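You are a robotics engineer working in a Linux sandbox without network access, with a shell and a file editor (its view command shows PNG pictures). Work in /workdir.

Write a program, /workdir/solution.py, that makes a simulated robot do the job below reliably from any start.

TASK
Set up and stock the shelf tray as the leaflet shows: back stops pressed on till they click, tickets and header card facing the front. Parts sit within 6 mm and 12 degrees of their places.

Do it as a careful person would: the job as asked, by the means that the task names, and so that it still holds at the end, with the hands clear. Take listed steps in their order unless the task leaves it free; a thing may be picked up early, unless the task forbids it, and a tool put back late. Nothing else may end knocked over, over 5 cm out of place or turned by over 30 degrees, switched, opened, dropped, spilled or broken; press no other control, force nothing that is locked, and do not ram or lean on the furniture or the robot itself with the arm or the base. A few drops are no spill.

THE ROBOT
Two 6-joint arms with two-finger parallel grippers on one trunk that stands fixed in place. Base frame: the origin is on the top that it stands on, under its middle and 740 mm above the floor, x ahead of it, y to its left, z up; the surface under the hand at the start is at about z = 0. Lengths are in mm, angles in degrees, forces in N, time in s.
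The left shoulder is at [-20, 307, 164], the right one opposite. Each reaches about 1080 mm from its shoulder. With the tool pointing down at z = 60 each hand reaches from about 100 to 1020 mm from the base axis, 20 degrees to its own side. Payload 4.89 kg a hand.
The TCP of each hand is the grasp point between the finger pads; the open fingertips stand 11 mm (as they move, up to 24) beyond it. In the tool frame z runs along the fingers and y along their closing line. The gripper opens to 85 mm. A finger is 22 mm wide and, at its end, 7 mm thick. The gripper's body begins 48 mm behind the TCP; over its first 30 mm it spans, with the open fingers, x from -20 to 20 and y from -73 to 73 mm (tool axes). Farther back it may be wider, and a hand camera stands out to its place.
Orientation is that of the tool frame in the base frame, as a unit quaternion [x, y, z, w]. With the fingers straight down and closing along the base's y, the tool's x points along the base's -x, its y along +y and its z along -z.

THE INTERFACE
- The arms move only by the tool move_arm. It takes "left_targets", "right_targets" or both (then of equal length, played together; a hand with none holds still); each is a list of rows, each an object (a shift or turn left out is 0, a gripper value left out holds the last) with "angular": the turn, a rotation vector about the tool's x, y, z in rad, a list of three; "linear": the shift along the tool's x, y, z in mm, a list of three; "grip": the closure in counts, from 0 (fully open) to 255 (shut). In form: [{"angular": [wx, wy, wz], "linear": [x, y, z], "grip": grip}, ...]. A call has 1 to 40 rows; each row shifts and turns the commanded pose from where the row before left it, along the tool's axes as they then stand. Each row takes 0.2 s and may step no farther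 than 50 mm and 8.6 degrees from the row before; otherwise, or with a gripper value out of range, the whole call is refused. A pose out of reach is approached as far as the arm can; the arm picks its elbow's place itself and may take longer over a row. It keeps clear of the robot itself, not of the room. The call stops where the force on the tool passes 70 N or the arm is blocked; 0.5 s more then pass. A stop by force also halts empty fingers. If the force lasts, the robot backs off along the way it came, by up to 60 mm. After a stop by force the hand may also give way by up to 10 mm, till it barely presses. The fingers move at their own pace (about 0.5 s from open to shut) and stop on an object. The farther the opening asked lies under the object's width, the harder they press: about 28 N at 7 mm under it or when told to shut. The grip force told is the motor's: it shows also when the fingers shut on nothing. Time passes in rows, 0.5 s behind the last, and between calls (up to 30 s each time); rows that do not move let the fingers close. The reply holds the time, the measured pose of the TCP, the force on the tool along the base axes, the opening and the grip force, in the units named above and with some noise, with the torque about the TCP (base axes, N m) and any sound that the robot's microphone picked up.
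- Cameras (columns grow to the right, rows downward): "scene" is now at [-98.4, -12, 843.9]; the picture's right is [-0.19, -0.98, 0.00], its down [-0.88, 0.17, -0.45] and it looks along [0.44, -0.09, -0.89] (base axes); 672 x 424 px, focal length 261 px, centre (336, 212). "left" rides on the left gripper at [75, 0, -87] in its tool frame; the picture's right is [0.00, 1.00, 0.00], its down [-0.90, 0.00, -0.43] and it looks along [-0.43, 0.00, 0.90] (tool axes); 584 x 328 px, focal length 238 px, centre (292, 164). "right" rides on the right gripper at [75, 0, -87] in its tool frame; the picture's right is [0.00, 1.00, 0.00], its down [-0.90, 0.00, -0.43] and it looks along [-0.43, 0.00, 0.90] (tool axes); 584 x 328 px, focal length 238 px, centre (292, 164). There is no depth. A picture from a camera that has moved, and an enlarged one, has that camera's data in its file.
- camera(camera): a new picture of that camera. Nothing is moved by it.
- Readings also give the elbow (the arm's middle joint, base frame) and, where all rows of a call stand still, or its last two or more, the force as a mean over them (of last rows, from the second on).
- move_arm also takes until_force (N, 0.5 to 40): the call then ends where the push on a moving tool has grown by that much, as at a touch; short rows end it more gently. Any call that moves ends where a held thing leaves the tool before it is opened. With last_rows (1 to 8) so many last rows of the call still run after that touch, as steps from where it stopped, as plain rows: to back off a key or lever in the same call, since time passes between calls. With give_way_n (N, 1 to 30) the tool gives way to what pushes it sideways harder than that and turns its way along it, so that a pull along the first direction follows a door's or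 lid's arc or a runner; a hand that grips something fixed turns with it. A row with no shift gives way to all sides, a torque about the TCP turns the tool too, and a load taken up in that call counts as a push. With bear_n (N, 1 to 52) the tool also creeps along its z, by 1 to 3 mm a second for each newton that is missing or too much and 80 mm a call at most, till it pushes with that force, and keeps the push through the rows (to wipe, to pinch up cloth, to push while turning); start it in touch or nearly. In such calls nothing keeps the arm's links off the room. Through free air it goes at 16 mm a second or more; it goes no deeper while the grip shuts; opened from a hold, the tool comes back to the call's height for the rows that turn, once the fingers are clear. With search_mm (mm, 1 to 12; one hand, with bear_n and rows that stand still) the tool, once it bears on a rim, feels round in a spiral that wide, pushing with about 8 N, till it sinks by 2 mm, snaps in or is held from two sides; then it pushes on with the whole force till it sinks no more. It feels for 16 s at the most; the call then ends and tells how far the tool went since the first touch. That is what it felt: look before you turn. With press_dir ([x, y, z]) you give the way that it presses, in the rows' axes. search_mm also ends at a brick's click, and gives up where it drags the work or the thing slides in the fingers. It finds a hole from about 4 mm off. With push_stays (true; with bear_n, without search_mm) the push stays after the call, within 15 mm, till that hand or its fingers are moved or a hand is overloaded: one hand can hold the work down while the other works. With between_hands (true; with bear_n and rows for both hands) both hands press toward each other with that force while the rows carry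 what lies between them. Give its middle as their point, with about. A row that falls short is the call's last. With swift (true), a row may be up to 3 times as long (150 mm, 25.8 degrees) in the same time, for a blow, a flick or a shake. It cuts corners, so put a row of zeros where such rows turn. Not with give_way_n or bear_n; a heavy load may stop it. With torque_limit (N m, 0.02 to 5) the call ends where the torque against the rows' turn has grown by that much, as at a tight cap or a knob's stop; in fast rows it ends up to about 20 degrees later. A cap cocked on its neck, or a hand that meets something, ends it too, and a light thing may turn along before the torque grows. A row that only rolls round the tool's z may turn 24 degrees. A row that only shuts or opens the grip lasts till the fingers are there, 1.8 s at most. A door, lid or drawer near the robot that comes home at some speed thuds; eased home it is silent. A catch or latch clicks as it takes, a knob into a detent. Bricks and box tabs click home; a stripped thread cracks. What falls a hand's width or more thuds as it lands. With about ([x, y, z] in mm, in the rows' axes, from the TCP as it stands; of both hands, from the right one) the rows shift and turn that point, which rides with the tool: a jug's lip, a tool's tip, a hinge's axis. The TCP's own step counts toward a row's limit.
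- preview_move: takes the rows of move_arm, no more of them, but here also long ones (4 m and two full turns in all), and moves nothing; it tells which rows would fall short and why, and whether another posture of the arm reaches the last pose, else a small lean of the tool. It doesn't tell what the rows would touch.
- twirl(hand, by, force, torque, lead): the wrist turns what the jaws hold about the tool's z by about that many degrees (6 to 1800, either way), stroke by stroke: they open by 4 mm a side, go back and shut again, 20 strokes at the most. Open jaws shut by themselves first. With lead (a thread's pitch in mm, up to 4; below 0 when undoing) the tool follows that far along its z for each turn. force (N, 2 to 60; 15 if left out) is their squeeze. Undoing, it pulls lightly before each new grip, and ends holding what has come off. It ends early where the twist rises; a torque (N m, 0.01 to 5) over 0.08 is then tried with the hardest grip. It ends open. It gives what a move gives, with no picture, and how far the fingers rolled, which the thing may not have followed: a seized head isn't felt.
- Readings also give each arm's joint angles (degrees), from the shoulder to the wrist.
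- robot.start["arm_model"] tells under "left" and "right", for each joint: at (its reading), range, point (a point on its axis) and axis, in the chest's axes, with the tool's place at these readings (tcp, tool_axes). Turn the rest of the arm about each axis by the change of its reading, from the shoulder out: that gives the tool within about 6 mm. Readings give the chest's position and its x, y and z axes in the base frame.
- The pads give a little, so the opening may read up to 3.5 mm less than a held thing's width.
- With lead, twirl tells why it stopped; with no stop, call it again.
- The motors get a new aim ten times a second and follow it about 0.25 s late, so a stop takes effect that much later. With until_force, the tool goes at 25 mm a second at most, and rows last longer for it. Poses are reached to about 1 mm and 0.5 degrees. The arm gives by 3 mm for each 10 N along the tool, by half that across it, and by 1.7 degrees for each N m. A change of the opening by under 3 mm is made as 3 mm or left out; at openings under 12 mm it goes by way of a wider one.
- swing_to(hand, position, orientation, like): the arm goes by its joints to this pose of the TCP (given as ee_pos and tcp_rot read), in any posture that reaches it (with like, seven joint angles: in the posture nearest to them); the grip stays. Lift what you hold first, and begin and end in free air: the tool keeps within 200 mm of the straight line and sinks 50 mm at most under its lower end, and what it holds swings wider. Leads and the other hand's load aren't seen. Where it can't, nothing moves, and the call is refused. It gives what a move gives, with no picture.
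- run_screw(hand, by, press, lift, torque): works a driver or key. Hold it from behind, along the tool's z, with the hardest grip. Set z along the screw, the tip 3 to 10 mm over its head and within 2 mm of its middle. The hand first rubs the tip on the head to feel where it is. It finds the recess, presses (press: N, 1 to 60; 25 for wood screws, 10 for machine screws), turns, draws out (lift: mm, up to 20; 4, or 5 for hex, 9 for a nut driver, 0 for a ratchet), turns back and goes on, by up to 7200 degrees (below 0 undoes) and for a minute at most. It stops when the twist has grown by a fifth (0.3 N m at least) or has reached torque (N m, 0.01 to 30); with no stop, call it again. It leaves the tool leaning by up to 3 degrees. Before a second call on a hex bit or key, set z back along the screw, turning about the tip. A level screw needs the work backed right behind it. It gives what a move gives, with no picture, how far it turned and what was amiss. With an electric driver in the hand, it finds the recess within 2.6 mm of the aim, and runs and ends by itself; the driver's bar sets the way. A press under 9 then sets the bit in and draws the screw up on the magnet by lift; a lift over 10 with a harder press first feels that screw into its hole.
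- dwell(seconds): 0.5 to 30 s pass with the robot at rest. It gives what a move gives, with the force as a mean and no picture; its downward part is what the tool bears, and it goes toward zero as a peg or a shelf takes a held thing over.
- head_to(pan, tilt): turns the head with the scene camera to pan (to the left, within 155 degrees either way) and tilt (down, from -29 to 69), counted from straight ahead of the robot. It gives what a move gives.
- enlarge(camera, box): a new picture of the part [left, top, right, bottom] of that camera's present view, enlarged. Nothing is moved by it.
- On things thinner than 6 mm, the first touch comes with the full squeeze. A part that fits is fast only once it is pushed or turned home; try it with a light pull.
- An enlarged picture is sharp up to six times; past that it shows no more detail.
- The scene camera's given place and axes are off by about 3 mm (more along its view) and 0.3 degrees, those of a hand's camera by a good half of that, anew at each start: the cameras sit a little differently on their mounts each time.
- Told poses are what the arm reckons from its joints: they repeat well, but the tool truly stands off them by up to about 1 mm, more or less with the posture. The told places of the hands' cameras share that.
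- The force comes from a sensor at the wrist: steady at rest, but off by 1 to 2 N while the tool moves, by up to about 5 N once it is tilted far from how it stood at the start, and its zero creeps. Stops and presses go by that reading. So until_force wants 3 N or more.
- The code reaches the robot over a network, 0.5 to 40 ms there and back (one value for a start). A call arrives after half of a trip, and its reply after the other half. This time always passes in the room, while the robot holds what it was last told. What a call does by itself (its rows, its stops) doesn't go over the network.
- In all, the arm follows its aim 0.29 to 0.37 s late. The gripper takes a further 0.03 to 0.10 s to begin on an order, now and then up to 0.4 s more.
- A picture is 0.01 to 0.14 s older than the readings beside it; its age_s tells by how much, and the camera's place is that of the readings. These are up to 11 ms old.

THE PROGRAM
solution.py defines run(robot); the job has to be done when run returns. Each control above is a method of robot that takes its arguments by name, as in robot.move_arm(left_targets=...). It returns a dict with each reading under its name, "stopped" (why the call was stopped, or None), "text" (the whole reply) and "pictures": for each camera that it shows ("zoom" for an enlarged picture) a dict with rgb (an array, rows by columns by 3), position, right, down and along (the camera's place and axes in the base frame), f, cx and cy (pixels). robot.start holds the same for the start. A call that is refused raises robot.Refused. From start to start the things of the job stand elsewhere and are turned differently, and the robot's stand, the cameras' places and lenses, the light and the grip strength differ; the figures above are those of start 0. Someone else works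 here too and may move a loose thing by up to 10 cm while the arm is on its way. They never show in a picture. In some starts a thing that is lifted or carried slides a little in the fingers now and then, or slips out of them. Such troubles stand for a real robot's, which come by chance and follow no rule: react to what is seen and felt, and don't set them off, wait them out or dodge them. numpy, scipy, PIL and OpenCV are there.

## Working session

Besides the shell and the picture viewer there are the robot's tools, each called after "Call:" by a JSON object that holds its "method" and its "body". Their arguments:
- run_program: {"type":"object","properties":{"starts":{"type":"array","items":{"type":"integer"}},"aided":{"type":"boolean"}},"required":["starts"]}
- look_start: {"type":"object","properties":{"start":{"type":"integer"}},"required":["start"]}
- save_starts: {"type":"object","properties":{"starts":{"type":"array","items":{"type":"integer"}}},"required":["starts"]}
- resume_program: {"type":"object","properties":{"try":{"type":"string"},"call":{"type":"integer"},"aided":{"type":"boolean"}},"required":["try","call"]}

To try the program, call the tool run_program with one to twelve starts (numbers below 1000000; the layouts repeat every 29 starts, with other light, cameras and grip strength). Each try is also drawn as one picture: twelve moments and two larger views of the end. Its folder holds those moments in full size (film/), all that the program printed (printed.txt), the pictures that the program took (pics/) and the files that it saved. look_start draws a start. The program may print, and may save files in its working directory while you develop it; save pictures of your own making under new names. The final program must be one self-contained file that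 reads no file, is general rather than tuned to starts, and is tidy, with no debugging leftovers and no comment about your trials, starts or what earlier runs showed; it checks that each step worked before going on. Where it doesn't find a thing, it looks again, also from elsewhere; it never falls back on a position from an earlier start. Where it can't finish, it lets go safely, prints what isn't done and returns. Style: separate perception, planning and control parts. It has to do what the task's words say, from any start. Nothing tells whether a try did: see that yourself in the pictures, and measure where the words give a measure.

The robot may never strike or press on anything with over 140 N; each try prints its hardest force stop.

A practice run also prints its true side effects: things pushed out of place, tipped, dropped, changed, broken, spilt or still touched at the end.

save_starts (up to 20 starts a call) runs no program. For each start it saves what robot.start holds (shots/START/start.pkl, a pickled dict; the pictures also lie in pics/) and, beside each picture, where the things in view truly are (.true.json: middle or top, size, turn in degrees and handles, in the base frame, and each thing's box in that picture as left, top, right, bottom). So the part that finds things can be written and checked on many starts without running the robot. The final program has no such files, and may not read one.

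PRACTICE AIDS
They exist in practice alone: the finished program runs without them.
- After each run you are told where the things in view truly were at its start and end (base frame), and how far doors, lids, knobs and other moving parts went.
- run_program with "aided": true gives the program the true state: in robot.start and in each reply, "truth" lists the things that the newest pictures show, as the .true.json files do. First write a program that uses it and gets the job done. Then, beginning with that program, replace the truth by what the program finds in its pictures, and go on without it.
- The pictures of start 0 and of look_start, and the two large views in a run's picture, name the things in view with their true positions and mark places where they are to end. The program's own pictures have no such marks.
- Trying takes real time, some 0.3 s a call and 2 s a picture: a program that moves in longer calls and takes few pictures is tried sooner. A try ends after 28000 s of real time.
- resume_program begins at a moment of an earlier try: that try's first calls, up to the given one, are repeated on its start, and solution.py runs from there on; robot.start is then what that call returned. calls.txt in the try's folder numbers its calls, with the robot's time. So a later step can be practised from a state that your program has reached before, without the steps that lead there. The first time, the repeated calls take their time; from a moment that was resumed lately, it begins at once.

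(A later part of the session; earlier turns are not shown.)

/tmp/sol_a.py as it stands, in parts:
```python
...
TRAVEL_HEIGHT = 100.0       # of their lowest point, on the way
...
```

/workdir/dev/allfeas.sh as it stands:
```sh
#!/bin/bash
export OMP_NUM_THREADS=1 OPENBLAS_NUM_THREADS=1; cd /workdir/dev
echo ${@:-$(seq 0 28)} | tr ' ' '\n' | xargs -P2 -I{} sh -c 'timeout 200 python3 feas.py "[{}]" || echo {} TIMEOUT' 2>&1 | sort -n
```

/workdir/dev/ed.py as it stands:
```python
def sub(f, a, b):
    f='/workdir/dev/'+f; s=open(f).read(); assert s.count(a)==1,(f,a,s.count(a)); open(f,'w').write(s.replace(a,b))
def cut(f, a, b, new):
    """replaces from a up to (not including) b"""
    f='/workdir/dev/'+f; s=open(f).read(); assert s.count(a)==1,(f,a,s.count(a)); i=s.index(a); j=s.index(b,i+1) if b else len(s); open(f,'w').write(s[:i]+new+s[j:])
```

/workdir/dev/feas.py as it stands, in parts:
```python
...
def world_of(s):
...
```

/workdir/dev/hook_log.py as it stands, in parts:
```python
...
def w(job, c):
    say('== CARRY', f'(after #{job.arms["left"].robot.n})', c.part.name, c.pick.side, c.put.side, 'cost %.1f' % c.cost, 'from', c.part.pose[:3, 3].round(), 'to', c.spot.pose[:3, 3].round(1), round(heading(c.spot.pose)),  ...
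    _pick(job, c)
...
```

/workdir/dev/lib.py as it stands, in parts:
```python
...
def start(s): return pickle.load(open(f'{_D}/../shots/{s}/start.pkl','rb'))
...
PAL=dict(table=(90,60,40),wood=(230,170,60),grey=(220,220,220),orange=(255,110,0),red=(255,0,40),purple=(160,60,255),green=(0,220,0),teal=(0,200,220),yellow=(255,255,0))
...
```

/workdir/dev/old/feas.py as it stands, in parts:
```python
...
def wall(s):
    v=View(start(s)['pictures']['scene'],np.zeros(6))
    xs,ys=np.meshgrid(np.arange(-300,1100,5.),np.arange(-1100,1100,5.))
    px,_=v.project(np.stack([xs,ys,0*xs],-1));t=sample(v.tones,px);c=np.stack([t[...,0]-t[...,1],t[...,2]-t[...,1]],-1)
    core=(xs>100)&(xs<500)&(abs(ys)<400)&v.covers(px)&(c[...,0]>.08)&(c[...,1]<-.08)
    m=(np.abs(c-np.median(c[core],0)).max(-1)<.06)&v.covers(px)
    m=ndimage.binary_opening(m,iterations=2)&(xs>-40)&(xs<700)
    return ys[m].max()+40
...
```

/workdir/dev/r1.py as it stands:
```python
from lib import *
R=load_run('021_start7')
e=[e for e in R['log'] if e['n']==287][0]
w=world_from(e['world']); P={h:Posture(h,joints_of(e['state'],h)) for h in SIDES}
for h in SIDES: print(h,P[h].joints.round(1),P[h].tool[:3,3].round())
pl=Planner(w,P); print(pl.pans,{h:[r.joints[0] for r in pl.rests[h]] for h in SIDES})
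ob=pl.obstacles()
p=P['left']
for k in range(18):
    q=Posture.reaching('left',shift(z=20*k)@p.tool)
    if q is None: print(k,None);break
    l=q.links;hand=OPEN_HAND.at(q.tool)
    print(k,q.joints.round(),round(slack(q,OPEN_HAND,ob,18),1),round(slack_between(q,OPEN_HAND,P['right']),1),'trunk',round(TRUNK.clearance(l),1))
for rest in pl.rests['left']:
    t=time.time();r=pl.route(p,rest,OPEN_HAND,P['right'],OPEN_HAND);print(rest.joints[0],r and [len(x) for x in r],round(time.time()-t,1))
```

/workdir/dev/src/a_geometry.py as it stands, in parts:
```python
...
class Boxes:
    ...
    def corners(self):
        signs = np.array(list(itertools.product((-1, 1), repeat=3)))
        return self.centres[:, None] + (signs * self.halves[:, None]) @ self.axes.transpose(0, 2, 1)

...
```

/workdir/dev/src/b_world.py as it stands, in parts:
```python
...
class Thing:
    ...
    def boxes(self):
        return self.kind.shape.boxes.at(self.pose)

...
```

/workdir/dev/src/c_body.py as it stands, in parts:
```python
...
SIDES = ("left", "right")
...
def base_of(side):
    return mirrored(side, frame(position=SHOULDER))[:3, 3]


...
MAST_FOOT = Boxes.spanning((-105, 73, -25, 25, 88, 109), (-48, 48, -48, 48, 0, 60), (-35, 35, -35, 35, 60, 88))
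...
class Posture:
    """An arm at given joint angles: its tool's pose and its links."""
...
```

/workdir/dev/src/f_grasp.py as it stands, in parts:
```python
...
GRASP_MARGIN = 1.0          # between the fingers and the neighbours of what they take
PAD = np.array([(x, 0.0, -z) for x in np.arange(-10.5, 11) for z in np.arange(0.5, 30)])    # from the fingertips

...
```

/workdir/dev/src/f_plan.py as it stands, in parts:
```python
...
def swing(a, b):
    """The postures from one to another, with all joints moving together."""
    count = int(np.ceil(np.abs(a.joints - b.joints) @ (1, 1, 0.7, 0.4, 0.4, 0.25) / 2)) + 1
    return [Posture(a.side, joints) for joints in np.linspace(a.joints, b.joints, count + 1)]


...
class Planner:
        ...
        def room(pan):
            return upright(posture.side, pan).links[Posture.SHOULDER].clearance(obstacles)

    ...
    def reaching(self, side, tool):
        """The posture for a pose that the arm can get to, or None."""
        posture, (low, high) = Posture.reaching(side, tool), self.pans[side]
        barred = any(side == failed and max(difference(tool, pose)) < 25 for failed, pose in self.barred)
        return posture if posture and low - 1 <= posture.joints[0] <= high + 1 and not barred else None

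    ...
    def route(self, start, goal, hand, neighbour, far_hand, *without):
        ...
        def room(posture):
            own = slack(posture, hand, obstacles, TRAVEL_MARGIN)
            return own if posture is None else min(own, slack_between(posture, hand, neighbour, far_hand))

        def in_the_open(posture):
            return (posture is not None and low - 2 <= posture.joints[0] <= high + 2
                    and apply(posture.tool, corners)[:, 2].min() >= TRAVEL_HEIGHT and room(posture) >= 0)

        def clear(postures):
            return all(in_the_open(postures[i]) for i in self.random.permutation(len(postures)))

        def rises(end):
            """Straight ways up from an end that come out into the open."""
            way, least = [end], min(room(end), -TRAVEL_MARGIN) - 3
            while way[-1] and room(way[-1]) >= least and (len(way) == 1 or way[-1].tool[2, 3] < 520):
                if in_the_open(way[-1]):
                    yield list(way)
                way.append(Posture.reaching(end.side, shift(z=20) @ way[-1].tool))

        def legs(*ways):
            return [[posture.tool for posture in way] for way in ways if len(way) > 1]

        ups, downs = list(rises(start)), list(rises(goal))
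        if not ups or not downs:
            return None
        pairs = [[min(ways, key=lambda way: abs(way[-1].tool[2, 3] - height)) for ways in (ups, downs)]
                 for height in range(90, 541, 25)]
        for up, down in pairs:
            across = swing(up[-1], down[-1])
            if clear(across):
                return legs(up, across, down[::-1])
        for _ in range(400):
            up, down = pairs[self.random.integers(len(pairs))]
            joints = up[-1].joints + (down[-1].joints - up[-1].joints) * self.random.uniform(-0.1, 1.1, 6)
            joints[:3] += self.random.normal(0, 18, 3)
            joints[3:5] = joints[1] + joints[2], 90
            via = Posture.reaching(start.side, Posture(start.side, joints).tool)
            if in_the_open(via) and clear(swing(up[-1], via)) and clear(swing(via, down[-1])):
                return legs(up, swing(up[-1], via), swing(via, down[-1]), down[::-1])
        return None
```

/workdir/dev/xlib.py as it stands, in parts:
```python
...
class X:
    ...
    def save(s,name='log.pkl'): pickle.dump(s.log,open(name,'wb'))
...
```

```bash
cd /workdir/dev; python3 - <<'E'
from ed import *
cut('src/f_plan.py','''        for _ in range(400):
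            up, down = pairs''',None,'''        trees = [[(way[-1], [way]) for way in ways] for ways in zip(*pairs)]
        for _ in range(400):
            up, down = pairs[self.random.integers(len(pairs))]
            joints = up[-1].joints + (down[-1].joints - up[-1].joints) * self.random.uniform(-0.1, 1.1, 6)
            joints[:3] += self.random.normal(0, 22, 3)
            joints[3:5] = joints[1] + joints[2], 90
            via = Posture.reaching(start.side, Posture(start.side, joints).tool)
            if not in_the_open(via):
                continue
            out, back = (branch(tree, via) for tree in trees)
            if out and back:
                return legs(*out, *(way[::-1] for way in back[::-1]))
        return None
''')
sub('src/f_plan.py','''        ups, downs = list(rises(start)), list(rises(goal))
''','''        def branch(tree, via):
            """Joins a posture to the nearest end in a tree of ways; gives the ways that lead to it, or None."""
            end, ways = min(tree, key=lambda node: np.abs(node[0].joints - via.joints) @ SWEEPS + 25 * len(node[1]))
            if not clear(swing(end, via)):
                return None
            tree.append((via, ways + [swing(end, via)]))
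            return tree[-1][1]

        ups, downs = list(rises(start)), list(rises(goal))
''')
sub('src/f_plan.py','''@ (1, 1, 0.7, 0.4, 0.4, 0.25) / 2))''','''@ SWEEPS / 2))''')
sub('src/f_plan.py','''PAD = np.array(''','''SWEEPS = (1, 1, 0.7, 0.4, 0.4, 0.25)        # how much of the arm each joint moves
PAD = np.array(''')
sub('src/f_plan.py','''>= TRAVEL_HEIGHT and room(posture) >= 0)''','''>= TRAVEL_HEIGHT and room(posture) >= -4)''')
E
python3 r1.py | tail -3; ./allfeas.sh > /tmp/feas_new.txt 2>&1; cat /tmp/feas_new.txt | sed -E 's/wall[0-9]+ \[\[.*\]\]//' | cut -c1-200
```

```text
9 None
0.0 None 0.0
40.0 None 0.0
                                                  ~~~~~~~^^^^^^^^^^^^^^^^^^^^^^^^^^^^^^^^^^^^^^^^^^^
                                                  ~~~~~~~^^^^^^^^^^^^^^^^^^^^^^^^^^^^^^^^^^^^^^^^^^^
                                                  ~~~~~~~^^^^^^^^^^^^^^^^^^^^^^^^^^^^^^^^^^^^^^^^^^^
                                                  ~~~~~~~^^^^^^^^^^^^^^^^^^^^^^^^^^^^^^^^^^^^^^^^^^^
                                                  ~~~~~~~^^^^^^^^^^^^^^^^^^^^^^^^^^^^^^^^^^^^^^^^^^^
                                                  ~~~~~~~^^^^^^^^^^^^^^^^^^^^^^^^^^^^^^^^^^^^^^^^^^^
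                                                  ~~~~~~~^^^^^^^^^^^^^^^^^^^^^^^^^^^^^^^^^^^^^^^^^^^
                                                  ~~~~~~~^^^^^^^^^^^^^^^^^^^^^^^^^^^^^^^^^^^^^^^^^^^
                                                  ~~~~~~~^^^^^^^^^^^^^^^^^^^^^^^^^^^^^^^^^^^^^^^^^^^
                                                  ~~~~~~~^^^^^^^^^^^^^^^^^^^^^^^^^^^^^^^^^^^^^^^^^^^
                                                  ~~~~~~~^^^^^^^^^^^^^^^^^^^^^^^^^^^^^^^^^^^^^^^^^^^
                                                  ~~~~~~~^^^^^^^^^^^^^^^^^^^^^^^^^^^^^^^^^^^^^^^^^^^
                                                  ~~~~~~~^^^^^^^^^^^^^^^^^^^^^^^^^^^^^^^^^^^^^^^^^^^
                                                  ~~~~~~~^^^^^^^^^^^^^^^^^^^^^^^^^^^^^^^^^^^^^^^^^^^
                                                  ~~~~~~~^^^^^^^^^^^^^^^^^^^^^^^^^^^^^^^^^^^^^^^^^^^
                                                  ~~~~~~~^^^^^^^^^^^^^^^^^^^^^^^^^^^^^^^^^^^^^^^^^^^
                                                  ~~~~~~~^^^^^^^^^^^^^^^^^^^^^^^^^^^^^^^^^^^^^^^^^^^
                                                  ~~~~~~~^^^^^^^^^^^^^^^^^^^^^^^^^^^^^^^^^^^^^^^^^^^
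                                                  ~~~~~~~^^^^^^^^^^^^^^^^^^^^^^^^^^^^^^^^^^^^^^^^^^^
                                                  ~~~~~~~^^^^^^^^^^^^^^^^^^^^^^^^^^^^^^^^^^^^^^^^^^^
                                                  ~~~~~~~^^^^^^^^^^^^^^^^^^^^^^^^^^^^^^^^^^^^^^^^^^^
                                                  ~~~~~~~^^^^^^^^^^^^^^^^^^^^^^^^^^^^^^^^^^^^^^^^^^^
                                                  ~~~~~~~^^^^^^^^^^^^^^^^^^^^^^^^^^^^^^^^^^^^^^^^^^^
                                                  ~~~~~~~^^^^^^^^^^^^^^^^^^^^^^^^^^^^^^^^^^^^^^^^^^^
                                                  ~~~~~~~^^^^^^^^^^^^^^^^^^^^^^^^^^^^^^^^^^^^^^^^^^^
                                                  ~~~~~~~^^^^^^^^^^^^^^^^^^^^^^^^^^^^^^^^^^^^^^^^^^^
                                                  ~~~~~~~^^^^^^^^^^^^^^^^^^^^^^^^^^^^^^^^^^^^^^^^^^^
                                                  ~~~~~~~^^^^^^^^^^^^^^^^^^^^^^^^^^^^^^^^^^^^^^^^^^^
                                                  ~~~~~~~^^^^^^^^^^^^^^^^^^^^^^^^^^^^^^^^^^^^^^^^^^^
                                                 ^^^^^^^^^^^^^^^^^^^^^^^^^^^^^^^^^^^^^^^^^^^^^^^^^^^^^^^^^^^^^^^^^^^^^^^^^^
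                                                 ^^^^^^^^^^^^^^^^^^^^^^^^^^^^^^^^^^^^^^^^^^^^^^^^^^^^^^^^^^^^^^^^^^^^^^^^^^
                                                 ^^^^^^^^^^^^^^^^^^^^^^^^^^^^^^^^^^^^^^^^^^^^^^^^^^^^^^^^^^^^^^^^^^^^^^^^^^
                                                 ^^^^^^^^^^^^^^^^^^^^^^^^^^^^^^^^^^^^^^^^^^^^^^^^^^^^^^^^^^^^^^^^^^^^^^^^^^
                                                 ^^^^^^^^^^^^^^^^^^^^^^^^^^^^^^^^^^^^^^^^^^^^^^^^^^^^^^^^^^^^^^^^^^^^^^^^^^
                                                 ^^^^^^^^^^^^^^^^^^^^^^^^^^^^^^^^^^^^^^^^^^^^^^^^^^^^^^^^^^^^^^^^^^^^^^^^^^
                                                 ^^^^^^^^^^^^^^^^^^^^^^^^^^^^^^^^^^^^^^^^^^^^^^^^^^^^^^^^^^^^^^^^^^^^^^^^^^
                                                 ^^^^^^^^^^^^^^^^^^^^^^^^^^^^^^^^^^^^^^^^^^^^^^^^^^^^^^^^^^^^^^^^^^^^^^^^^^
                                                 ^^^^^^^^^^^^^^^^^^^^^^^^^^^^^^^^^^^^^^^^^^^^^^^^^^^^^^^^^^^^^^^^^^^^^^^^^^
                                                 ^^^^^^^^^^^^^^^^^^^^^^^^^^^^^^^^^^^^^^^^^^^^^^^^^^^^^^^^^^^^^^^^^^^^^^^^^^
                                                 ^^^^^^^^^^^^^^^^^^^^^^^^^^^^^^^^^^^^^^^^^^^^^^^^^^^^^^^^^^^^^^^^^^^^^^^^^^
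                                                 ^^^^^^^^^^^^^^^^^^^^^^^^^^^^^^^^^^^^^^^^^^^^^^^^^^^^^^^^^^^^^^^^^^^^^^^^^^
                                                 ^^^^^^^^^^^^^^^^^^^^^^^^^^^^^^^^^^^^^^^^^^^^^^^^^^^^^^^^^^^^^^^^^^^^^^^^^^
                                                 ^^^^^^^^^^^^^^^^^^^^^^^^^^^^^^^^^^^^^^^^^^^^^^^^^^^^^^^^^^^^^^^^^^^^^^^^^^
                                                 ^^^^^^^^^^^^^^^^^^^^^^^^^^^^^^^^^^^^^^^^^^^^^^^^^^^^^^^^^^^^^^^^^^^^^^^^^^
                                                 ^^^^^^^^^^^^^^^^^^^^^^^^^^^^^^^^^^^^^^^^^^^^^^^^^^^^^^^^^^^^^^^^^^^^^^^^^^
                                                 ^^^^^^^^^^^^^^^^^^^^^^^^^^^^^^^^^^^^^^^^^^^^^^^^^^^^^^^^^^^^^^^^^^^^^^^^^^
                                                 ^^^^^^^^^^^^^^^^^^^^^^^^^^^^^^^^^^^^^^^^^^^^^^^^^^^^^^^^^^^^^^^^^^^^^^^^^^
                                                 ^^^^^^^^^^^^^^^^^^^^^^^^^^^^^^^^^^^^^^^^^^^^^^^^^^^^^^^^^^^^^^^^^^^^^^^^^^
                                                 ^^^^^^^^^^^^^^^^^^^^^^^^^^^^^^^^^^^^^^^^^^^^^^^^^^^^^^^^^^^^^^^^^^^^^^^^^^
                                                 ^^^^^^^^^^^^^^^^^^^^^^^^^^^^^^^^^^^^^^^^^^^^^^^^^^^^^^^^^^^^^^^^^^^^^^^^^^
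                                                 ^^^^^^^^^^^^^^^^^^^^^^^^^^^^^^^^^^^^^^^^^^^^^^^^^^^^^^^^^^^^^^^^^^^^^^^^^^
                                                 ^^^^^^^^^^^^^^^^^^^^^^^^^^^^^^^^^^^^^^^^^^^^^^^^^^^^^^^^^^^^^^^^^^^^^^^^^^
                                                 ^^^^^^^^^^^^^^^^^^^^^^^^^^^^^^^^^^^^^^^^^^^^^^^^^^^^^^^^^^^^^^^^^^^^^^^^^^
                                                 ^^^^^^^^^^^^^^^^^^^^^^^^^^^^^^^^^^^^^^^^^^^^^^^^^^^^^^^^^^^^^^^^^^^^^^^^^^
                                                 ^^^^^^^^^^^^^^^^^^^^^^^^^^^^^^^^^^^^^^^^^^^^^^^^^^^^^^^^^^^^^^^^^^^^^^^^^^
                                                 ^^^^^^^^^^^^^^^^^^^^^^^^^^^^^^^^^^^^^^^^^^^^^^^^^^^^^^^^^^^^^^^^^^^^^^^^^^
                                                 ^^^^^^^^^^^^^^^^^^^^^^^^^^^^^^^^^^^^^^^^^^^^^^^^^^^^^^^^^^^^^^^^^^^^^^^^^^
                                                 ^^^^^^^^^^^^^^^^^^^^^^^^^^^^^^^^^^^^^^^^^^^^^^^^^^^^^^^^^^^^^^^^^^^^^^^^^^
                                ~~~~^^^^^^^^^^^^^^^^^^^^^^^^^^^^^^^^^^^^^^^^^^^^^^^^^^^^^^^^^^^^^^^^^^^^^^^^^^^^^^^^^^^^^^^^^^^^^^^^^^^
                                ~~~~^^^^^^^^^^^^^^^^^^^^^^^^^^^^^^^^^^^^^^^^^^^^^^^^^^^^^^^^^^^^^^^^^^^^^^^^^^^^^^^^^^^^^^^^^^^^^^^^^^^
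                                ~~~~^^^^^^^^^^^^^^^^^^^^^^^^^^^^^^^^^^^^^^^^^^^^^^^^^^^^^^^^^^^^^^^^^^^^^^^^^^^^^^^^^^^^^^^^^^^^^^^^^^^
                                ~~~~^^^^^^^^^^^^^^^^^^^^^^^^^^^^^^^^^^^^^^^^^^^^^^^^^^^^^^^^^^^^^^^^^^^^^^^^^^^^^^^^^^^^^^^^^^^^^^^^^^^
                                ~~~~^^^^^^^^^^^^^^^^^^^^^^^^^^^^^^^^^^^^^^^^^^^^^^^^^^^^^^^^^^^^^^^^^^^^^^^^^^^^^^^^^^^^^^^^^^^^^^^^^^^
                                ~~~~^^^^^^^^^^^^^^^^^^^^^^^^^^^^^^^^^^^^^^^^^^^^^^^^^^^^^^^^^^^^^^^^^^^^^^^^^^^^^^^^^^^^^^^^^^^^^^^^^^^
                                ~~~~^^^^^^^^^^^^^^^^^^^^^^^^^^^^^^^^^^^^^^^^^^^^^^^^^^^^^^^^^^^^^^^^^^^^^^^^^^^^^^^^^^^^^^^^^^^^^^^^^^^
                                ~~~~^^^^^^^^^^^^^^^^^^^^^^^^^^^^^^^^^^^^^^^^^^^^^^^^^^^^^^^^^^^^^^^^^^^^^^^^^^^^^^^^^^^^^^^^^^^^^^^^^^^
                                ~~~~^^^^^^^^^^^^^^^^^^^^^^^^^^^^^^^^^^^^^^^^^^^^^^^^^^^^^^^^^^^^^^^^^^^^^^^^^^^^^^^^^^^^^^^^^^^^^^^^^^^
                                ~~~~^^^^^^^^^^^^^^^^^^^^^^^^^^^^^^^^^^^^^^^^^^^^^^^^^^^^^^^^^^^^^^^^^^^^^^^^^^^^^^^^^^^^^^^^^^^^^^^^^^^
                                ~~~~^^^^^^^^^^^^^^^^^^^^^^^^^^^^^^^^^^^^^^^^^^^^^^^^^^^^^^^^^^^^^^^^^^^^^^^^^^^^^^^^^^^^^^^^^^^^^^^^^^^
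                                ~~~~^^^^^^^^^^^^^^^^^^^^^^^^^^^^^^^^^^^^^^^^^^^^^^^^^^^^^^^^^^^^^^^^^^^^^^^^^^^^^^^^^^^^^^^^^^^^^^^^^^^
                                ~~~~^^^^^^^^^^^^^^^^^^^^^^^^^^^^^^^^^^^^^^^^^^^^^^^^^^^^^^^^^^^^^^^^^^^^^^^^^^^^^^^^^^^^^^^^^^^^^^^^^^^
                                ~~~~^^^^^^^^^^^^^^^^^^^^^^^^^^^^^^^^^^^^^^^^^^^^^^^^^^^^^^^^^^^^^^^^^^^^^^^^^^^^^^^^^^^^^^^^^^^^^^^^^^^
                                ~~~~^^^^^^^^^^^^^^^^^^^^^^^^^^^^^^^^^^^^^^^^^^^^^^^^^^^^^^^^^^^^^^^^^^^^^^^^^^^^^^^^^^^^^^^^^^^^^^^^^^^
                                ~~~~^^^^^^^^^^^^^^^^^^^^^^^^^^^^^^^^^^^^^^^^^^^^^^^^^^^^^^^^^^^^^^^^^^^^^^^^^^^^^^^^^^^^^^^^^^^^^^^^^^^
                                ~~~~^^^^^^^^^^^^^^^^^^^^^^^^^^^^^^^^^^^^^^^^^^^^^^^^^^^^^^^^^^^^^^^^^^^^^^^^^^^^^^^^^^^^^^^^^^^^^^^^^^^
                                ~~~~^^^^^^^^^^^^^^^^^^^^^^^^^^^^^^^^^^^^^^^^^^^^^^^^^^^^^^^^^^^^^^^^^^^^^^^^^^^^^^^^^^^^^^^^^^^^^^^^^^^
                                ~~~~^^^^^^^^^^^^^^^^^^^^^^^^^^^^^^^^^^^^^^^^^^^^^^^^^^^^^^^^^^^^^^^^^^^^^^^^^^^^^^^^^^^^^^^^^^^^^^^^^^^
                                ~~~~^^^^^^^^^^^^^^^^^^^^^^^^^^^^^^^^^^^^^^^^^^^^^^^^^^^^^^^^^^^^^^^^^^^^^^^^^^^^^^^^^^^^^^^^^^^^^^^^^^^
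                                ~~~~^^^^^^^^^^^^^^^^^^^^^^^^^^^^^^^^^^^^^^^^^^^^^^^^^^^^^^^^^^^^^^^^^^^^^^^^^^^^^^^^^^^^^^^^^^^^^^^^^^^
                                ~~~~^^^^^^^^^^^^^^^^^^^^^^^^^^^^^^^^^^^^^^^^^^^^^^^^^^^^^^^^^^^^^^^^^^^^^^^^^^^^^^^^^^^^^^^^^^^^^^^^^^^
                                ~~~~^^^^^^^^^^^^^^^^^^^^^^^^^^^^^^^^^^^^^^^^^^^^^^^^^^^^^^^^^^^^^^^^^^^^^^^^^^^^^^^^^^^^^^^^^^^^^^^^^^^
                                ~~~~^^^^^^^^^^^^^^^^^^^^^^^^^^^^^^^^^^^^^^^^^^^^^^^^^^^^^^^^^^^^^^^^^^^^^^^^^^^^^^^^^^^^^^^^^^^^^^^^^^^
                                ~~~~^^^^^^^^^^^^^^^^^^^^^^^^^^^^^^^^^^^^^^^^^^^^^^^^^^^^^^^^^^^^^^^^^^^^^^^^^^^^^^^^^^^^^^^^^^^^^^^^^^^
                                ~~~~^^^^^^^^^^^^^^^^^^^^^^^^^^^^^^^^^^^^^^^^^^^^^^^^^^^^^^^^^^^^^^^^^^^^^^^^^^^^^^^^^^^^^^^^^^^^^^^^^^^
                                ~~~~^^^^^^^^^^^^^^^^^^^^^^^^^^^^^^^^^^^^^^^^^^^^^^^^^^^^^^^^^^^^^^^^^^^^^^^^^^^^^^^^^^^^^^^^^^^^^^^^^^^
                                ~~~~^^^^^^^^^^^^^^^^^^^^^^^^^^^^^^^^^^^^^^^^^^^^^^^^^^^^^^^^^^^^^^^^^^^^^^^^^^^^^^^^^^^^^^^^^^^^^^^^^^^
                                ~~~~^^^^^^^^^^^^^^^^^^^^^^^^^^^^^^^^^^^^^^^^^^^^^^^^^^^^^^^^^^^^^^^^^^^^^^^^^^^^^^^^^^^^^^^^^^^^^^^^^^^
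    r=cy.meeting is not None or next((r for r in (P.route(a,b,loaded(p,cy.pick.grasp),q,OPEN_HAND,p) for q in cy.put.rests) if r),None)
    r=cy.meeting is not None or next((r for r in (P.route(a,b,loaded(p,cy.pick.grasp),q,OPEN_HAND,p) for q in cy.put.rests) if r),None)
    r=cy.meeting is not None or next((r for r in (P.route(a,b,loaded(p,cy.pick.grasp),q,OPEN_HAND,p) for q in cy.put.rests) if r),None)
    r=cy.meeting is not None or next((r for r in (P.route(a,b,loaded(p,cy.pick.grasp),q,OPEN_HAND,p) for q in cy.put.rests) if r),None)
    r=cy.meeting is not None or next((r for r in (P.route(a,b,loaded(p,cy.pick.grasp),q,OPEN_HAND,p) for q in cy.put.rests) if r),None)
    r=cy.meeting is not None or next((r for r in (P.route(a,b,loaded(p,cy.pick.grasp),q,OPEN_HAND,p) for q in cy.put.rests) if r),None)
    r=cy.meeting is not None or next((r for r in (P.route(a,b,loaded(p,cy.pick.grasp),q,OPEN_HAND,p) for q in cy.put.rests) if r),None)
    r=cy.meeting is not None or next((r for r in (P.route(a,b,loaded(p,cy.pick.grasp),q,OPEN_HAND,p) for q in cy.put.rests) if r),None)
    r=cy.meeting is not None or next((r for r in (P.route(a,b,loaded(p,cy.pick.grasp),q,OPEN_HAND,p) for q in cy.put.rests) if r),None)
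    r=cy.meeting is not None or next((r for r in (P.route(a,b,loaded(p,cy.pick.grasp),q,OPEN_HAND,p) for q in cy.put.rests) if r),None)
    r=cy.meeting is not None or next((r for r in (P.route(a,b,loaded(p,cy.pick.grasp),q,OPEN_HAND,p) for q in cy.put.rests) if r),None)
    r=cy.meeting is not None or next((r for r in (P.route(a,b,loaded(p,cy.pick.grasp),q,OPEN_HAND,p) for q in cy.put.rests) if r),None)
    r=cy.meeting is not None or next((r for r in (P.route(a,b,loaded(p,cy.pick.grasp),q,OPEN_HAND,p) for q in cy.put.rests) if r),None)
    r=cy.meeting is not None or next((r for r in (P.route(a,b,loaded(p,cy.pick.grasp),q,OPEN_HAND,p) for q in cy.put.rests) if r),None)
    r=cy.meeting is not None or next((r for r in (P.route(a,b,loaded(p,cy.pick.grasp),q,OPEN_HAND,p) for q in cy.put.rests) if r),None)
    r=cy.meeting is not None or next((r for r in (P.route(a,b,loaded(p,cy.pick.grasp),q,OPEN_HAND,p) for q in cy.put.rests) if r),None)
    r=cy.meeting is not None or next((r for r in (P.route(a,b,loaded(p,cy.pick.grasp),q,OPEN_HAND,p) for q in cy.put.rests) if r),None)
    r=cy.meeting is not None or next((r for r in (P.route(a,b,loaded(p,cy.pick.grasp),q,OPEN_HAND,p) for q in cy.put.rests) if r),None)
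    r=cy.meeting is not None or next((r for r in (P.route(a,b,loaded(p,cy.pick.grasp),q,OPEN_HAND,p) for q in cy.put.rests) if r),None)
    r=cy.meeting is not None or next((r for r in (P.route(a,b,loaded(p,cy.pick.grasp),q,OPEN_HAND,p) for q in cy.put.rests) if r),None)
    r=cy.meeting is not None or next((r for r in (P.route(a,b,loaded(p,cy.pick.grasp),q,OPEN_HAND,p) for q in cy.put.rests) if r),None)
    r=cy.meeting is not None or next((r for r in (P.route(a,b,loaded(p,cy.pick.grasp),q,OPEN_HAND,p) for q in cy.put.rests) if r),None)
    r=cy.meeting is not None or next((r for r in (P.route(a,b,loaded(p,cy.pick.grasp),q,OPEN_HAND,p) for q in cy.put.rests) if r),None)
    r=cy.meeting is not None or next((r for r in (P.route(a,b,loaded(p,cy.pick.grasp),q,OPEN_HAND,p) for q in cy.put.rests) if r),None)
    r=cy.meeting is not None or next((r for r in (P.route(a,b,loaded(p,cy.pick.grasp),q,OPEN_HAND,p) for q in cy.put.rests) if r),None)
    r=cy.meeting is not None or next((r for r in (P.route(a,b,loaded(p,cy.pick.grasp),q,OPEN_HAND,p) for q in cy.put.rests) if r),None)
    r=cy.meeting is not None or next((r for r in (P.route(a,b,loaded(p,cy.pick.grasp),q,OPEN_HAND,p) for q in cy.put.rests) if r),None)
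    r=cy.meeting is not None or next((r for r in (P.route(a,b,loaded(p,cy.pick.grasp),q,OPEN_HAND,p) for q in cy.put.rests) if r),None)
    r=cy.meeting is not None or next((r for r in (P.route(a,b,loaded(p,cy.pick.grasp),q,OPEN_HAND,p) for q in cy.put.rests) if r),None)
    r=cy.meeting is not None or next((r for r in (P.route(a,b,loaded(p,cy.pick.grasp),q,OPEN_HAND,p) for q in cy.put.rests) if r),None)
    r=cy.meeting is not None or next((r for r in (P.route(a,b,loaded(p,cy.pick.grasp),q,OPEN_HAND,p) for q in cy.put.rests) if r),None)
    r=cy.meeting is not None or next((r for r in (P.route(a,b,loaded(p,cy.pick.grasp),q,OPEN_HAND,p) for q in cy.put.rests) if r),None)
< truncated lines 123-137 >
... r),None)
    r=cy.meeting is not None or next((r for r in (P.route(a,b,loaded(p,cy.pick.grasp),q,OPEN_HAND,p) for q in cy.put.rests) if r),None)
    r=cy.meeting is not None or next((r for r in (P.route(a,b,loaded(p,cy.pick.grasp),q,OPEN_HAND,p) for q in cy.put.rests) if r),None)
    r=cy.meeting is not None or next((r for r in (P.route(a,b,loaded(p,cy.pick.grasp),q,OPEN_HAND,p) for q in cy.put.rests) if r),None)
    r=cy.meeting is not None or next((r for r in (P.route(a,b,loaded(p,cy.pick.grasp),q,OPEN_HAND,p) for q in cy.put.rests) if r),None)
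    r=cy.meeting is not None or next((r for r in (P.route(a,b,loaded(p,cy.pick.grasp),q,OPEN_HAND,p) for q in cy.put.rests) if r),None)
    r=cy.meeting is not None or next((r for r in (P.route(a,b,loaded(p,cy.pick.grasp),q,OPEN_HAND,p) for q in cy.put.rests) if r),None)
    r=cy.meeting is not None or next((r for r in (P.route(a,b,loaded(p,cy.pick.grasp),q,OPEN_HAND,p) for q in cy.put.rests) if r),None)
    r=cy.meeting is not None or next((r for r in (P.route(a,b,loaded(p,cy.pick.grasp),q,OPEN_HAND,p) for q in cy.put.rests) if r),None)
    r=cy.meeting is not None or next((r for r in (P.route(a,b,loaded(p,cy.pick.grasp),q,OPEN_HAND,p) for q in cy.put.rests) if r),None)
    r=cy.meeting is not None or next((r for r in (P.route(a,b,loaded(p,cy.pick.grasp),q,OPEN_HAND,p) for q in cy.put.rests) if r),None)
    r=cy.meeting is not None or next((r for r in (P.route(a,b,loaded(p,cy.pick.grasp),q,OPEN_HAND,p) for q in cy.put.rests) if r),None)
    r=cy.meeting is not None or next((r for r in (P.route(a,b,loaded(p,cy.pick.grasp),q,OPEN_HAND,p) for q in cy.put.rests) if r),None)
    r=cy.meeting is not None or next((r for r in (P.route(a,b,loaded(p,cy.pick.grasp),q,OPEN_HAND,p) for q in cy.put.rests) if r),None)
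    r=cy.meeting is not None or next((r for r in (P.route(a,b,loaded(p,cy.pick.grasp),q,OPEN_HAND,p) for q in cy.put.rests) if r),None)
    r=cy.meeting is not None or next((r for r in (P.route(a,b,loaded(p,cy.pick.grasp),q,OPEN_HAND,p) for q in cy.put.rests) if r),None)
    r=cy.meeting is not None or next((r for r in (P.route(a,b,loaded(p,cy.pick.grasp),q,OPEN_HAND,p) for q in cy.put.rests) if r),None)
    r=cy.meeting is not None or next((r for r in (P.route(a,b,loaded(p,cy.pick.grasp),q,OPEN_HAND,p) for q in cy.put.rests) if r),None)
    r=cy.meeting is not None or next((r for r in (P.route(a,b,loaded(p,cy.pick.grasp),q,OPEN_HAND,p) for q in cy.put.rests) if r),None)
    r=cy.meeting is not None or next((r for r in (P.route(a,b,loaded(p,cy.pick.grasp),q,OPEN_HAND,p) for q in cy.put.rests) if r),None)
    r=cy.meeting is not None or next((r for r in (P.route(a,b,loaded(p,cy.pick.grasp),q,OPEN_HAND,p) for q in cy.put.rests) if r),None)
    r=cy.meeting is not None or next((r for r in (P.route(a,b,loaded(p,cy.pick.grasp),q,OPEN_HAND,p) for q in cy.put.rests) if r),None)
    r=cy.meeting is not None or next((r for r in (P.route(a,b,loaded(p,cy.pick.grasp),q,OPEN_HAND,p) for q in cy.put.rests) if r),None)
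    r=cy.meeting is not None or next((r for r in (P.route(a,b,loaded(p,cy.pick.grasp),q,OPEN_HAND,p) for q in cy.put.rests) if r),None)
    r=cy.meeting is not None or next((r for r in (P.route(a,b,loaded(p,cy.pick.grasp),q,OPEN_HAND,p) for q in cy.put.rests) if r),None)
    r=cy.meeting is not None or next((r for r in (P.route(a,b,loaded(p,cy.pick.grasp),q,OPEN_HAND,p) for q in cy.put.rests) if r),None)
    r=cy.meeting is not None or next((r for r in (P.route(a,b,loaded(p,cy.pick.grasp),q,OPEN_HAND,p) for q in cy.put.rests) if r),None)
    r=cy.meeting is not None or next((r for r in (P.route(a,b,loaded(p,cy.pick.grasp),q,OPEN_HAND,p) for q in cy.put.rests) if r),None)
    r=cy.meeting is not None or next((r for r in (P.route(a,b,loaded(p,cy.pick.grasp),q,OPEN_HAND,p) for q in cy.put.rests) if r),None)
    r=cy.meeting is not None or next((r for r in (P.route(a,b,loaded(p,cy.pick.grasp),q,OPEN_HAND,p) for q in cy.put.rests) if r),None)
    r=cy.meeting is not None or next((r for r in (P.route(a,b,loaded(p,cy.pick.grasp),q,OPEN_HAND,p) for q in cy.put.rests) if r),None)
    r=cy.meeting is not None or next((r for r in (P.route(a,b,loaded(p,cy.pick.grasp),q,OPEN_HAND,p) for q in cy.put.rests) if r),None)
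    r=cy.meeting is not None or next((r for r in (P.route(a,b,loaded(p,cy.pick.grasp),q,OPEN_HAND,p) for q in cy.put.rests) if r),None)
    r=cy.meeting is not None or next((r for r in (P.route(a,b,loaded(p,cy.pick.grasp),q,OPEN_HAND,p) for q in cy.put.rests) if r),None)
    r=cy.meeting is not None or next((r for r in (P.route(a,b,loaded(p,cy.pick.grasp),q,OPEN_HAND,p) for q in cy.put.rests) if r),None)
    r=cy.meeting is not None or next((r for r in (P.route(a,b,loaded(p,cy.pick.grasp),q,OPEN_HAND,p) for q in cy.put.rests) if r),None)
    r=cy.meeting is not None or next((r for r in (P.route(a,b,loaded(p,cy.pick.grasp),q,OPEN_HAND,p) for q in cy.put.rests) if r),None)
    r=cy.meeting is not None or next((r for r in (P.route(a,b,loaded(p,cy.pick.grasp),q,OPEN_HAND,p) for q in cy.put.rests) if r),None)
    r=cy.meeting is not None or next((r for r in (P.route(a,b,loaded(p,cy.pick.grasp),q,OPEN_HAND,p) for q in cy.put.rests) if r),None)
    r=cy.meeting is not None or next((r for r in (P.route(a,b,loaded(p,cy.pick.grasp),q,OPEN_HAND,p) for q in cy.put.rests) if r),None)
    r=cy.meeting is not None or next((r for r in (P.route(a,b,loaded(p,cy.pick.grasp),q,OPEN_HAND,p) for q in cy.put.rests) if r),None)
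  File "/workdir/dev/feas.py", line 43, in <genexpr>
  File "/workdir/dev/feas.py", line 43, in <genexpr>
  File "/workdir/dev/feas.py", line 43, in <genexpr>
  File "/workdir/dev/feas.py", line 43, in <genexpr>
  File "/workdir/dev/feas.py", line 43, in <genexpr>
  File "/workdir/dev/feas.py", line 43, in <genexpr>
  File "/workdir/dev/feas.py", line 43, in <genexpr>
  File "/workdir/dev/feas.py", line 43, in <genexpr>
  File "/workdir/dev/feas.py", line 43, in <genexpr>
  File "/workdir/dev/feas.py", line 43, in <genexpr>
  File "/workdir/dev/feas.py", line 43, in <genexpr>
  File "/workdir/dev/feas.py", line 43, in <genexpr>
  File "/workdir/dev/feas.py", line 43, in <genexpr>
  File "/workdir/dev/feas.py", line 43, in <genexpr>
  File "/workdir/dev/feas.py", line 43, in <genexpr>
  File "/workdir/dev/feas.py", line 43, in <genexpr>
  File "/workdir/dev/feas.py", line 43, in <genexpr>
  File "/workdir/dev/feas.py", line 43, in <genexpr>
  File "/workdir/dev/feas.py", line 43, in <genexpr>
  File "/workdir/dev/feas.py", line 43, in <genexpr>
  File "/workdir/dev/feas.py", line 43, in <genexpr>
  File "/workdir/dev/feas.py", line 43, in <genexpr>
  File "/workdir/dev/feas.py", line 43, in <genexpr>
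  File "/workdir/dev/feas.py", line 43, in <genexpr>
  File "/workdir/dev/feas.py", line 43, in <genexpr>
  File "/workdir/dev/feas.py", line 43, in <genexpr>
  File "/workdir/dev/feas.py", line 43, in <genexpr>
  File "/workdir/dev/feas.py", line 43, in <genexpr>
  File "/workdir/dev/feas.py", line 43, in <genexpr>
  File "/workdir/dev/feas.py", line 43, in <genexpr>
  File "/workdir/dev/feas.py", line 43, in <genexpr>
  File "/workdir/dev/feas.py", line 43, in <genexpr>
  File "/workdir/dev/feas.py", line 43, in <genexpr>
  File "/workdir/dev/feas.py", line 43, in <genexpr>
  File "/workdir/dev/feas.py", line 43, in <genexpr>
  File "/workdir/dev/feas.py", line 43, in <genexpr>
  File "/workdir/dev/feas.py", line 43, in <genexpr>
  File "/workdir/dev/feas.py", line 43, in <genexpr>
  File "/workdir/dev/feas.py", line 43, in <genexpr>
  File "/workdir/dev/feas.py", line 43, in <genexpr>
  File "/workdir/dev/feas.py", line 43, in <genexpr>
  File "/workdir/dev/feas.py", line 43, in <genexpr>
  File "/workdir/dev/feas.py", line 43, in <genexpr>
  File "/workdir/dev/feas.py", line 43, in <genexpr>
  File "/workdir/dev/feas.py", line 43, in <genexpr>
  File "/workdir/dev/feas.py", line 43, in <genexpr>
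  File "/workdir/dev/feas.py", line 43, in <genexpr>
  File "/workdir/dev/feas.py", line 43, in <genexpr>
  File "/workdir/dev/feas.py", line 43, in <genexpr>
  File "/workdir/dev/feas.py", line 43, in <genexpr>
  File "/workdir/dev/feas.py", line 43, in <genexpr>
  File "/workdir/dev/feas.py", line 43, in <genexpr>
  File "/workdir/dev/feas.py", line 43, in <genexpr>
  File "/workdir/dev/feas.py", line 43, in <genexpr>
  File "/workdir/dev/feas.py", line 43, in <genexpr>
  File "/workdir/dev/feas.py", line 43, in <genexpr>
  File "/workdir/dev/feas.py", line 43, in <genexpr>
  File "/workdir/dev/feas.py", line 43, in <genexpr>
  File "/workdir/dev/feas.py", line 43, in <module>
  File "/workdir/dev/feas.py", line 43, in <module>
  File "/workdir/dev/feas.py", line 43, in <module>
  File "/workdir/dev/feas.py", line 43, in <module>
  File "/workdir/dev/feas.py", line 43, in <module>
  File "/workdir/dev/feas.py", line 43, in <module>
  File "/workdir/dev/feas.py", line 43, in <module>
  File "/workdir/dev/feas.py", line 43, in <module>
  File "/workdir/dev/feas.py", line 43, in <module>
  File "/workdir/dev/feas.py", line 43, in <module>
  File "/workdir/dev/feas.py", line 43, in <module>
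  File "/workdir/dev/feas.py", line 43, in <module>
  File "/workdir/dev/feas.py", line 43, in <module>
  File "/workdir/dev/feas.py", line 43, in <module>
  File "/workdir/dev/feas.py", line 43, in <module>
  File "/workdir/dev/feas.py", line 43, in <module>
  File "/workdir/dev/feas.py", line 43, in <module>
  File "/workdir/dev/feas.py", line 43, in <module>
  File "/workdir/dev/feas.py", line 43, in <module>
  File "/workdir/dev/feas.py", line 43, in <module>
  File "/workdir/dev/feas.py", line 43, in <module>
  File "/workdir/dev/feas.py", line 43, in <module>
  File "/workdir/dev/feas.py", line 43, in <module>
  File "/workdir/dev/feas.py", line 43, in <module>
  File "/workdir/dev/feas.py", line 43, in <module>
  File "/workdir/dev/feas.py", line 43, in <module>
  File "/workdir/dev/feas.py", line 43, in <module>
  File "/workdir/dev/feas.py", line 43, in <module>
  File "/workdir/dev/feas.py", line 43, in <module>
  File "solution", line 1389, in swing
  File "solution", line 1389, in swing
  File "solution", line 1389, in swing
  File "solution", line 1389, in swing
  File "solution", line 1389, in swing
  File "solution", line 1389, in swing
  File "solution", line 1389, in swing
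  File "solution", line 1389, in swing
  File "solution", line 1389, in swing
  File "solution", line 1389, in swing
  File "solution", line 1389, in swing
  File "solution", line 1389, in swing
  File "solution", line 1389, in swing
  File "solution", line 1389, in swing
  File "solution", line 1389, in swing
  File "solution", line 1389, in swing
  File "solution", line 1389, in swing
  File "solution", line 1389, in swing
  File "solution", line 1389, in swing
  File "solution", line 1389, in swing
  File "solution", line 1389, in swing
  File "solution", line 1389, in swing
  File "solution", line 1389, in swing
  File "solution", line 1389, in swing
  File "solution", line 1389, in swing
  File "solution", line 1389, in swing
  File "solution", line 1389, in swing
  File "solution", line 1389, in swing
  File "solution", line 1389, in swing
  File "solution", line 1699, in route
  File "solution", line 1699, in route
  File "solution", line 1699, in route
  File "solution", line 1699, in route
  File "solution", line 1699, in route
  File "solution", line 1699, in route
  File "solution", line 1699, in route
  File "solution", line 1699, in route
  File "solution", line 1699, in route
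  File "solution", line 1699, in route
  File "solution", line 1699, in route
  File "solution", line 1699, in route
  File "solution", line 1699, in route
  File "solution", line 1699, in route
  File "solution", line 1699, in route
  File "solution", line 1699, in route
  File "solution", line 1699, in route
  File "solution", line 1699, in route
  File "solution", line 1699, in route
  File "solution", line 1699, in route
  File "solution", line 1699, in route
  File "solution", line 1699, in route
  File "solution", line 1699, in route
  File "solution", line 1699, in route
  File "solution", line 1699, in route
  File "solution", line 1699, in route
  File "solution", line 1699, in route
  File "solution", line 1699, in route
  File "solution", line 1699, in route
0 TIMEOUT
NameError: name 'SWEEPS' is not defined
NameError: name 'SWEEPS' is not defined
NameError: name 'SWEEPS' is not defined
NameError: name 'SWEEPS' is not defined
NameError: name 'SWEEPS' is not defined
NameError: name 'SWEEPS' is not defined
NameError: name 'SWEEPS' is not defined
NameError: name 'SWEEPS' is not defined
NameError: name 'SWEEPS' is not defined
NameError: name 'SWEEPS' is not defined
NameError: name 'SWEEPS' is not defined
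NameError: name 'SWEEPS' is not defined
NameError: name 'SWEEPS' is not defined
NameError: name 'SWEEPS' is not defined
NameError: name 'SWEEPS' is not defined
NameError: name 'SWEEPS' is not defined
NameError: name 'SWEEPS' is not defined
NameError: name 'SWEEPS' is not defined
NameError: name 'SWEEPS' is not defined
NameError: name 'SWEEPS' is not defined
NameError: name 'SWEEPS' is not defined
NameError: name 'SWEEPS' is not defined
NameError: name 'SWEEPS' is not defined
NameError: name 'SWEEPS' is not defined
NameError: name 'SWEEPS' is not defined
NameError: name 'SWEEPS' is not defined
NameError: name 'SWEEPS' is not defined
NameError: name 'SWEEPS' is not defined
NameError: name 'SWEEPS' is not defined
Traceback (most recent call last):
Traceback (most recent call last):
Traceback (most recent call last):
Traceback (most recent call last):
Traceback (most recent call last):
Traceback (most recent call last):
Traceback (most recent call last):
Traceback (most recent call last):
Traceback (most recent call last):
Traceback (most recent call last):
Traceback (most recent call last):
Traceback (most recent call last):
Traceback (most recent call last):
Traceback (most recent call last):
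Traceback (most recent call last):
Traceback (most recent call last):
Traceback (most recent call last):
Traceback (most recent call last):
Traceback (most recent call last):
Traceback (most recent call last):
Traceback (most recent call last):
Traceback (most recent call last):
Traceback (most recent call last):
Traceback (most recent call last):
Traceback (most recent call last):
Traceback (most recent call last):
Traceback (most recent call last):
Traceback (most recent call last):
Traceback (most recent call last):
1 TIMEOUT
2 TIMEOUT
3 TIMEOUT
4 TIMEOUT
5 TIMEOUT
6 TIMEOUT
7 TIMEOUT
8 TIMEOUT
9 TIMEOUT
10 TIMEOUT
11 TIMEOUT
12 TIMEOUT
13 TIMEOUT
14 TIMEOUT
15 TIMEOUT
16 TIMEOUT
17 TIMEOUT
18 TIMEOUT
19 TIMEOUT
20 TIMEOUT
21 TIMEOUT
22 TIMEOUT
23 TIMEOUT
24 TIMEOUT
25 TIMEOUT
26 TIMEOUT
27 TIMEOUT
28 TIMEOUTTraceback (most recent call last):
  File "<stdin>", line 29, in <module>
  File "/workdir/dev/ed.py", line 2, in sub
    f='/workdir/dev/'+f; s=open(f).read(); assert s.count(a)==1,(f,a,s.count(a)); open(f,'w').write(s.replace(a,b))
                                                  ^^^^^^^^^^^^^
AssertionError: ('/workdir/dev/src/f_plan.py', 'PAD = np.array(', 0)
```

```bash
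cd /workdir/dev; python3 - <<'E'
from ed import *
sub('src/f_grasp.py','''PAD = np.array(''','''SWEEPS = (1, 1, 0.7, 0.4, 0.4, 0.25)        # how much of the arm each joint moves
PAD = np.array(''')
sub('src/f_plan.py','''>= TRAVEL_HEIGHT and room(posture) >= 0)''','''>= TRAVEL_HEIGHT and room(posture) >= -4)''')
E
cat > allfeas.sh <<'E'
#!/bin/bash
export OMP_NUM_THREADS=1 OPENBLAS_NUM_THREADS=1; cd /workdir/dev
echo ${@:-$(seq 0 28)} | tr ' ' '\n' | xargs -P2 -I{} sh -c '(timeout 200 python3 feas.py "[{}]" 2>&1 || echo {} BROKE) | tail -1' | sort -n | sed -E 's/wall[0-9]+ \[\[.*\]\]//' | cut -c1-170
E
python3 feas.py "[2]" 2>&1 | tail -1 && ./allfeas.sh $(seq 1 28) | tee /tmp/feas_new.txt
```

```text
2 wall650 [[-169, 170], [-170, 169]] l2l2r4 l3l3l3r2 l1 r2r3 l3l5l8 r2 9s
1  lH18l11>l2l12>l2 l3r3l3l2 l2 r2r2l2 r4l4l4 r2 15s
2  l2l2r4 l3l3l3r2 l1 r2r3 l3l5l8 r2 14s
3  l2l2rH17 r3r3r3r2 l2 l14!>l16>r2r2l4 l5l6r8>l4 r2 16s
4  l4l12>l2 l3l3l3l1 r1 r10>r2r2r2 l2r2l4 r2 13s
5  l2l11>l2 l3r4r4r4 l2 r2r2r3 l3l4l5 r2 12s
6  l2l2l12>l2 r4r4r4r4 r2 r7>l2r3l4 r3r4l5 r2 14s
7  l2l2l2 r3r3r3r2 r2 r2r2 l8r17>l9r17>l8 r2 13s
8  l3l2r23>l2 l8l2l3l2 l2 l2l2r2 r3r3l3 l2 18s
9  r2r3l12>l2 l3l3l3r2 l1 r2r2l2  r2 12s
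10  rH18l12>l2l12>l2 l3l2r4r3 l2 r2r3l3 r3l5l5 r2 23s
11  l2r4l18>l2 l3l2l3l2 r2 r2l2l5 l3l3l3 r2 10s
12  r2r2r2 r3r3r3r2 r2 r8>r2r2r3 r4l6r7 r3 8s
13  l3l12>l2lH16 l3r4r5l3 r1 l2r3l3 l2r2r4 l2 16s
14   l3l3l4l3 r1 l2l3r8 r2l2r2 l1 10s
15  r2r3l12>l2 l3l3l3l2 r2 r2r3l3 l4l6l6 r2 11s
16  l2r3r13>l2 l3l3l3l2 r2 l2r2r3 r2l4l5 r2 11s
17  l2r3lH18 l3l3l3l2 r2 r2r3 r4r4l5 r2 10s
18  l2l2l13>l2 l3l3l3l2 l1 r2l2l2 r2l4l8 r2 14s
19  l2l5l12>l2 l3l2l4l3 l2 l2l3l3 r3r4r4 l3 17s
20  l12>l2 l3l3l3l2 l2 r2r2r3 r3r3r3 l2 13s
21  l2l2l12>l2 l3l3l3l2 l2 l2l2r4 r2l2r4 l2 14s
22  l2l12>l2l12>l2 l3l2l4r3 r1 r2r3r3 r2r2l4 r2 14s
23  l11>l2lH16 l3l2l3l2 l2 r2r2r3 l3l3r3 r2 16s
24  l2l2 r3l3l3l2 r2 r2l2r2 l3l3l4 r2 9s
25  r2r3lH16 l3r3r3r2 l2 r2r2r3  r2 10s
26  l2lH17 l3l3l3l4 l2 l9>l3r3r3 l3l3r5 r2 12s
27  l2l2r4 l3l2l3l2 r2 r2r2r2 r3l4FAIL(red ticket@[ 189. -375.]) r2 18s
28  l2l13>l2l12>l2 l6r3r3r2 l2 r2r2 r3r3l5 r2 17s
```

```bash
cd /workdir/dev; cat > top.py <<'E'
from lib import *
def topview(w,name,postures=(),s=0.75):
    im=np.full((int(1000*s),int(1900*s),3),255,np.uint8)
    def P(p): return (int((950-p[1])*s),int((850-p[0])*s))
    (n,f),(r,l)=w.table; cv2.rectangle(im,P((n,r)),P((f,l)),(200,180,160),1)
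    for t in w.things:
        for c in t.boxes.corners():
            cv2.polylines(im,[cv2.convexHull(np.array([P(p) for p in c]))],True,PAL.get(t.colour,(0,0,0)) if t.colour!='grey' else (90,90,90),1)
    for c in MAST_FOOT.corners(): cv2.polylines(im,[cv2.convexHull(np.array([P(p) for p in c]))],True,(0,0,0),1)
    for h in SIDES:
        cv2.circle(im,P(base_of(h)),int(64*s),(0,0,0),1);cv2.circle(im,P(base_of(h)),int(180*s),(200,200,200),1)
    for p in postures:
        for c,r in zip(p.links.centres,p.links.radii): cv2.circle(im,P(c),int(r*s),(120,120,255),1)
    Image.fromarray(im).save(name)
if __name__=='__main__':
    from feas import world_of
    ims=[]
    for s in eval(sys.argv[1]):
        topview(world_of(s),'/tmp/t.png',s=0.55);ims.append(np.array(Image.open('/tmp/t.png')))
    Image.fromarray(np.vstack(ims)).save('/tmp/t.png')
E
python3 top.py "[0,27]"
```

```text
(no output)
```

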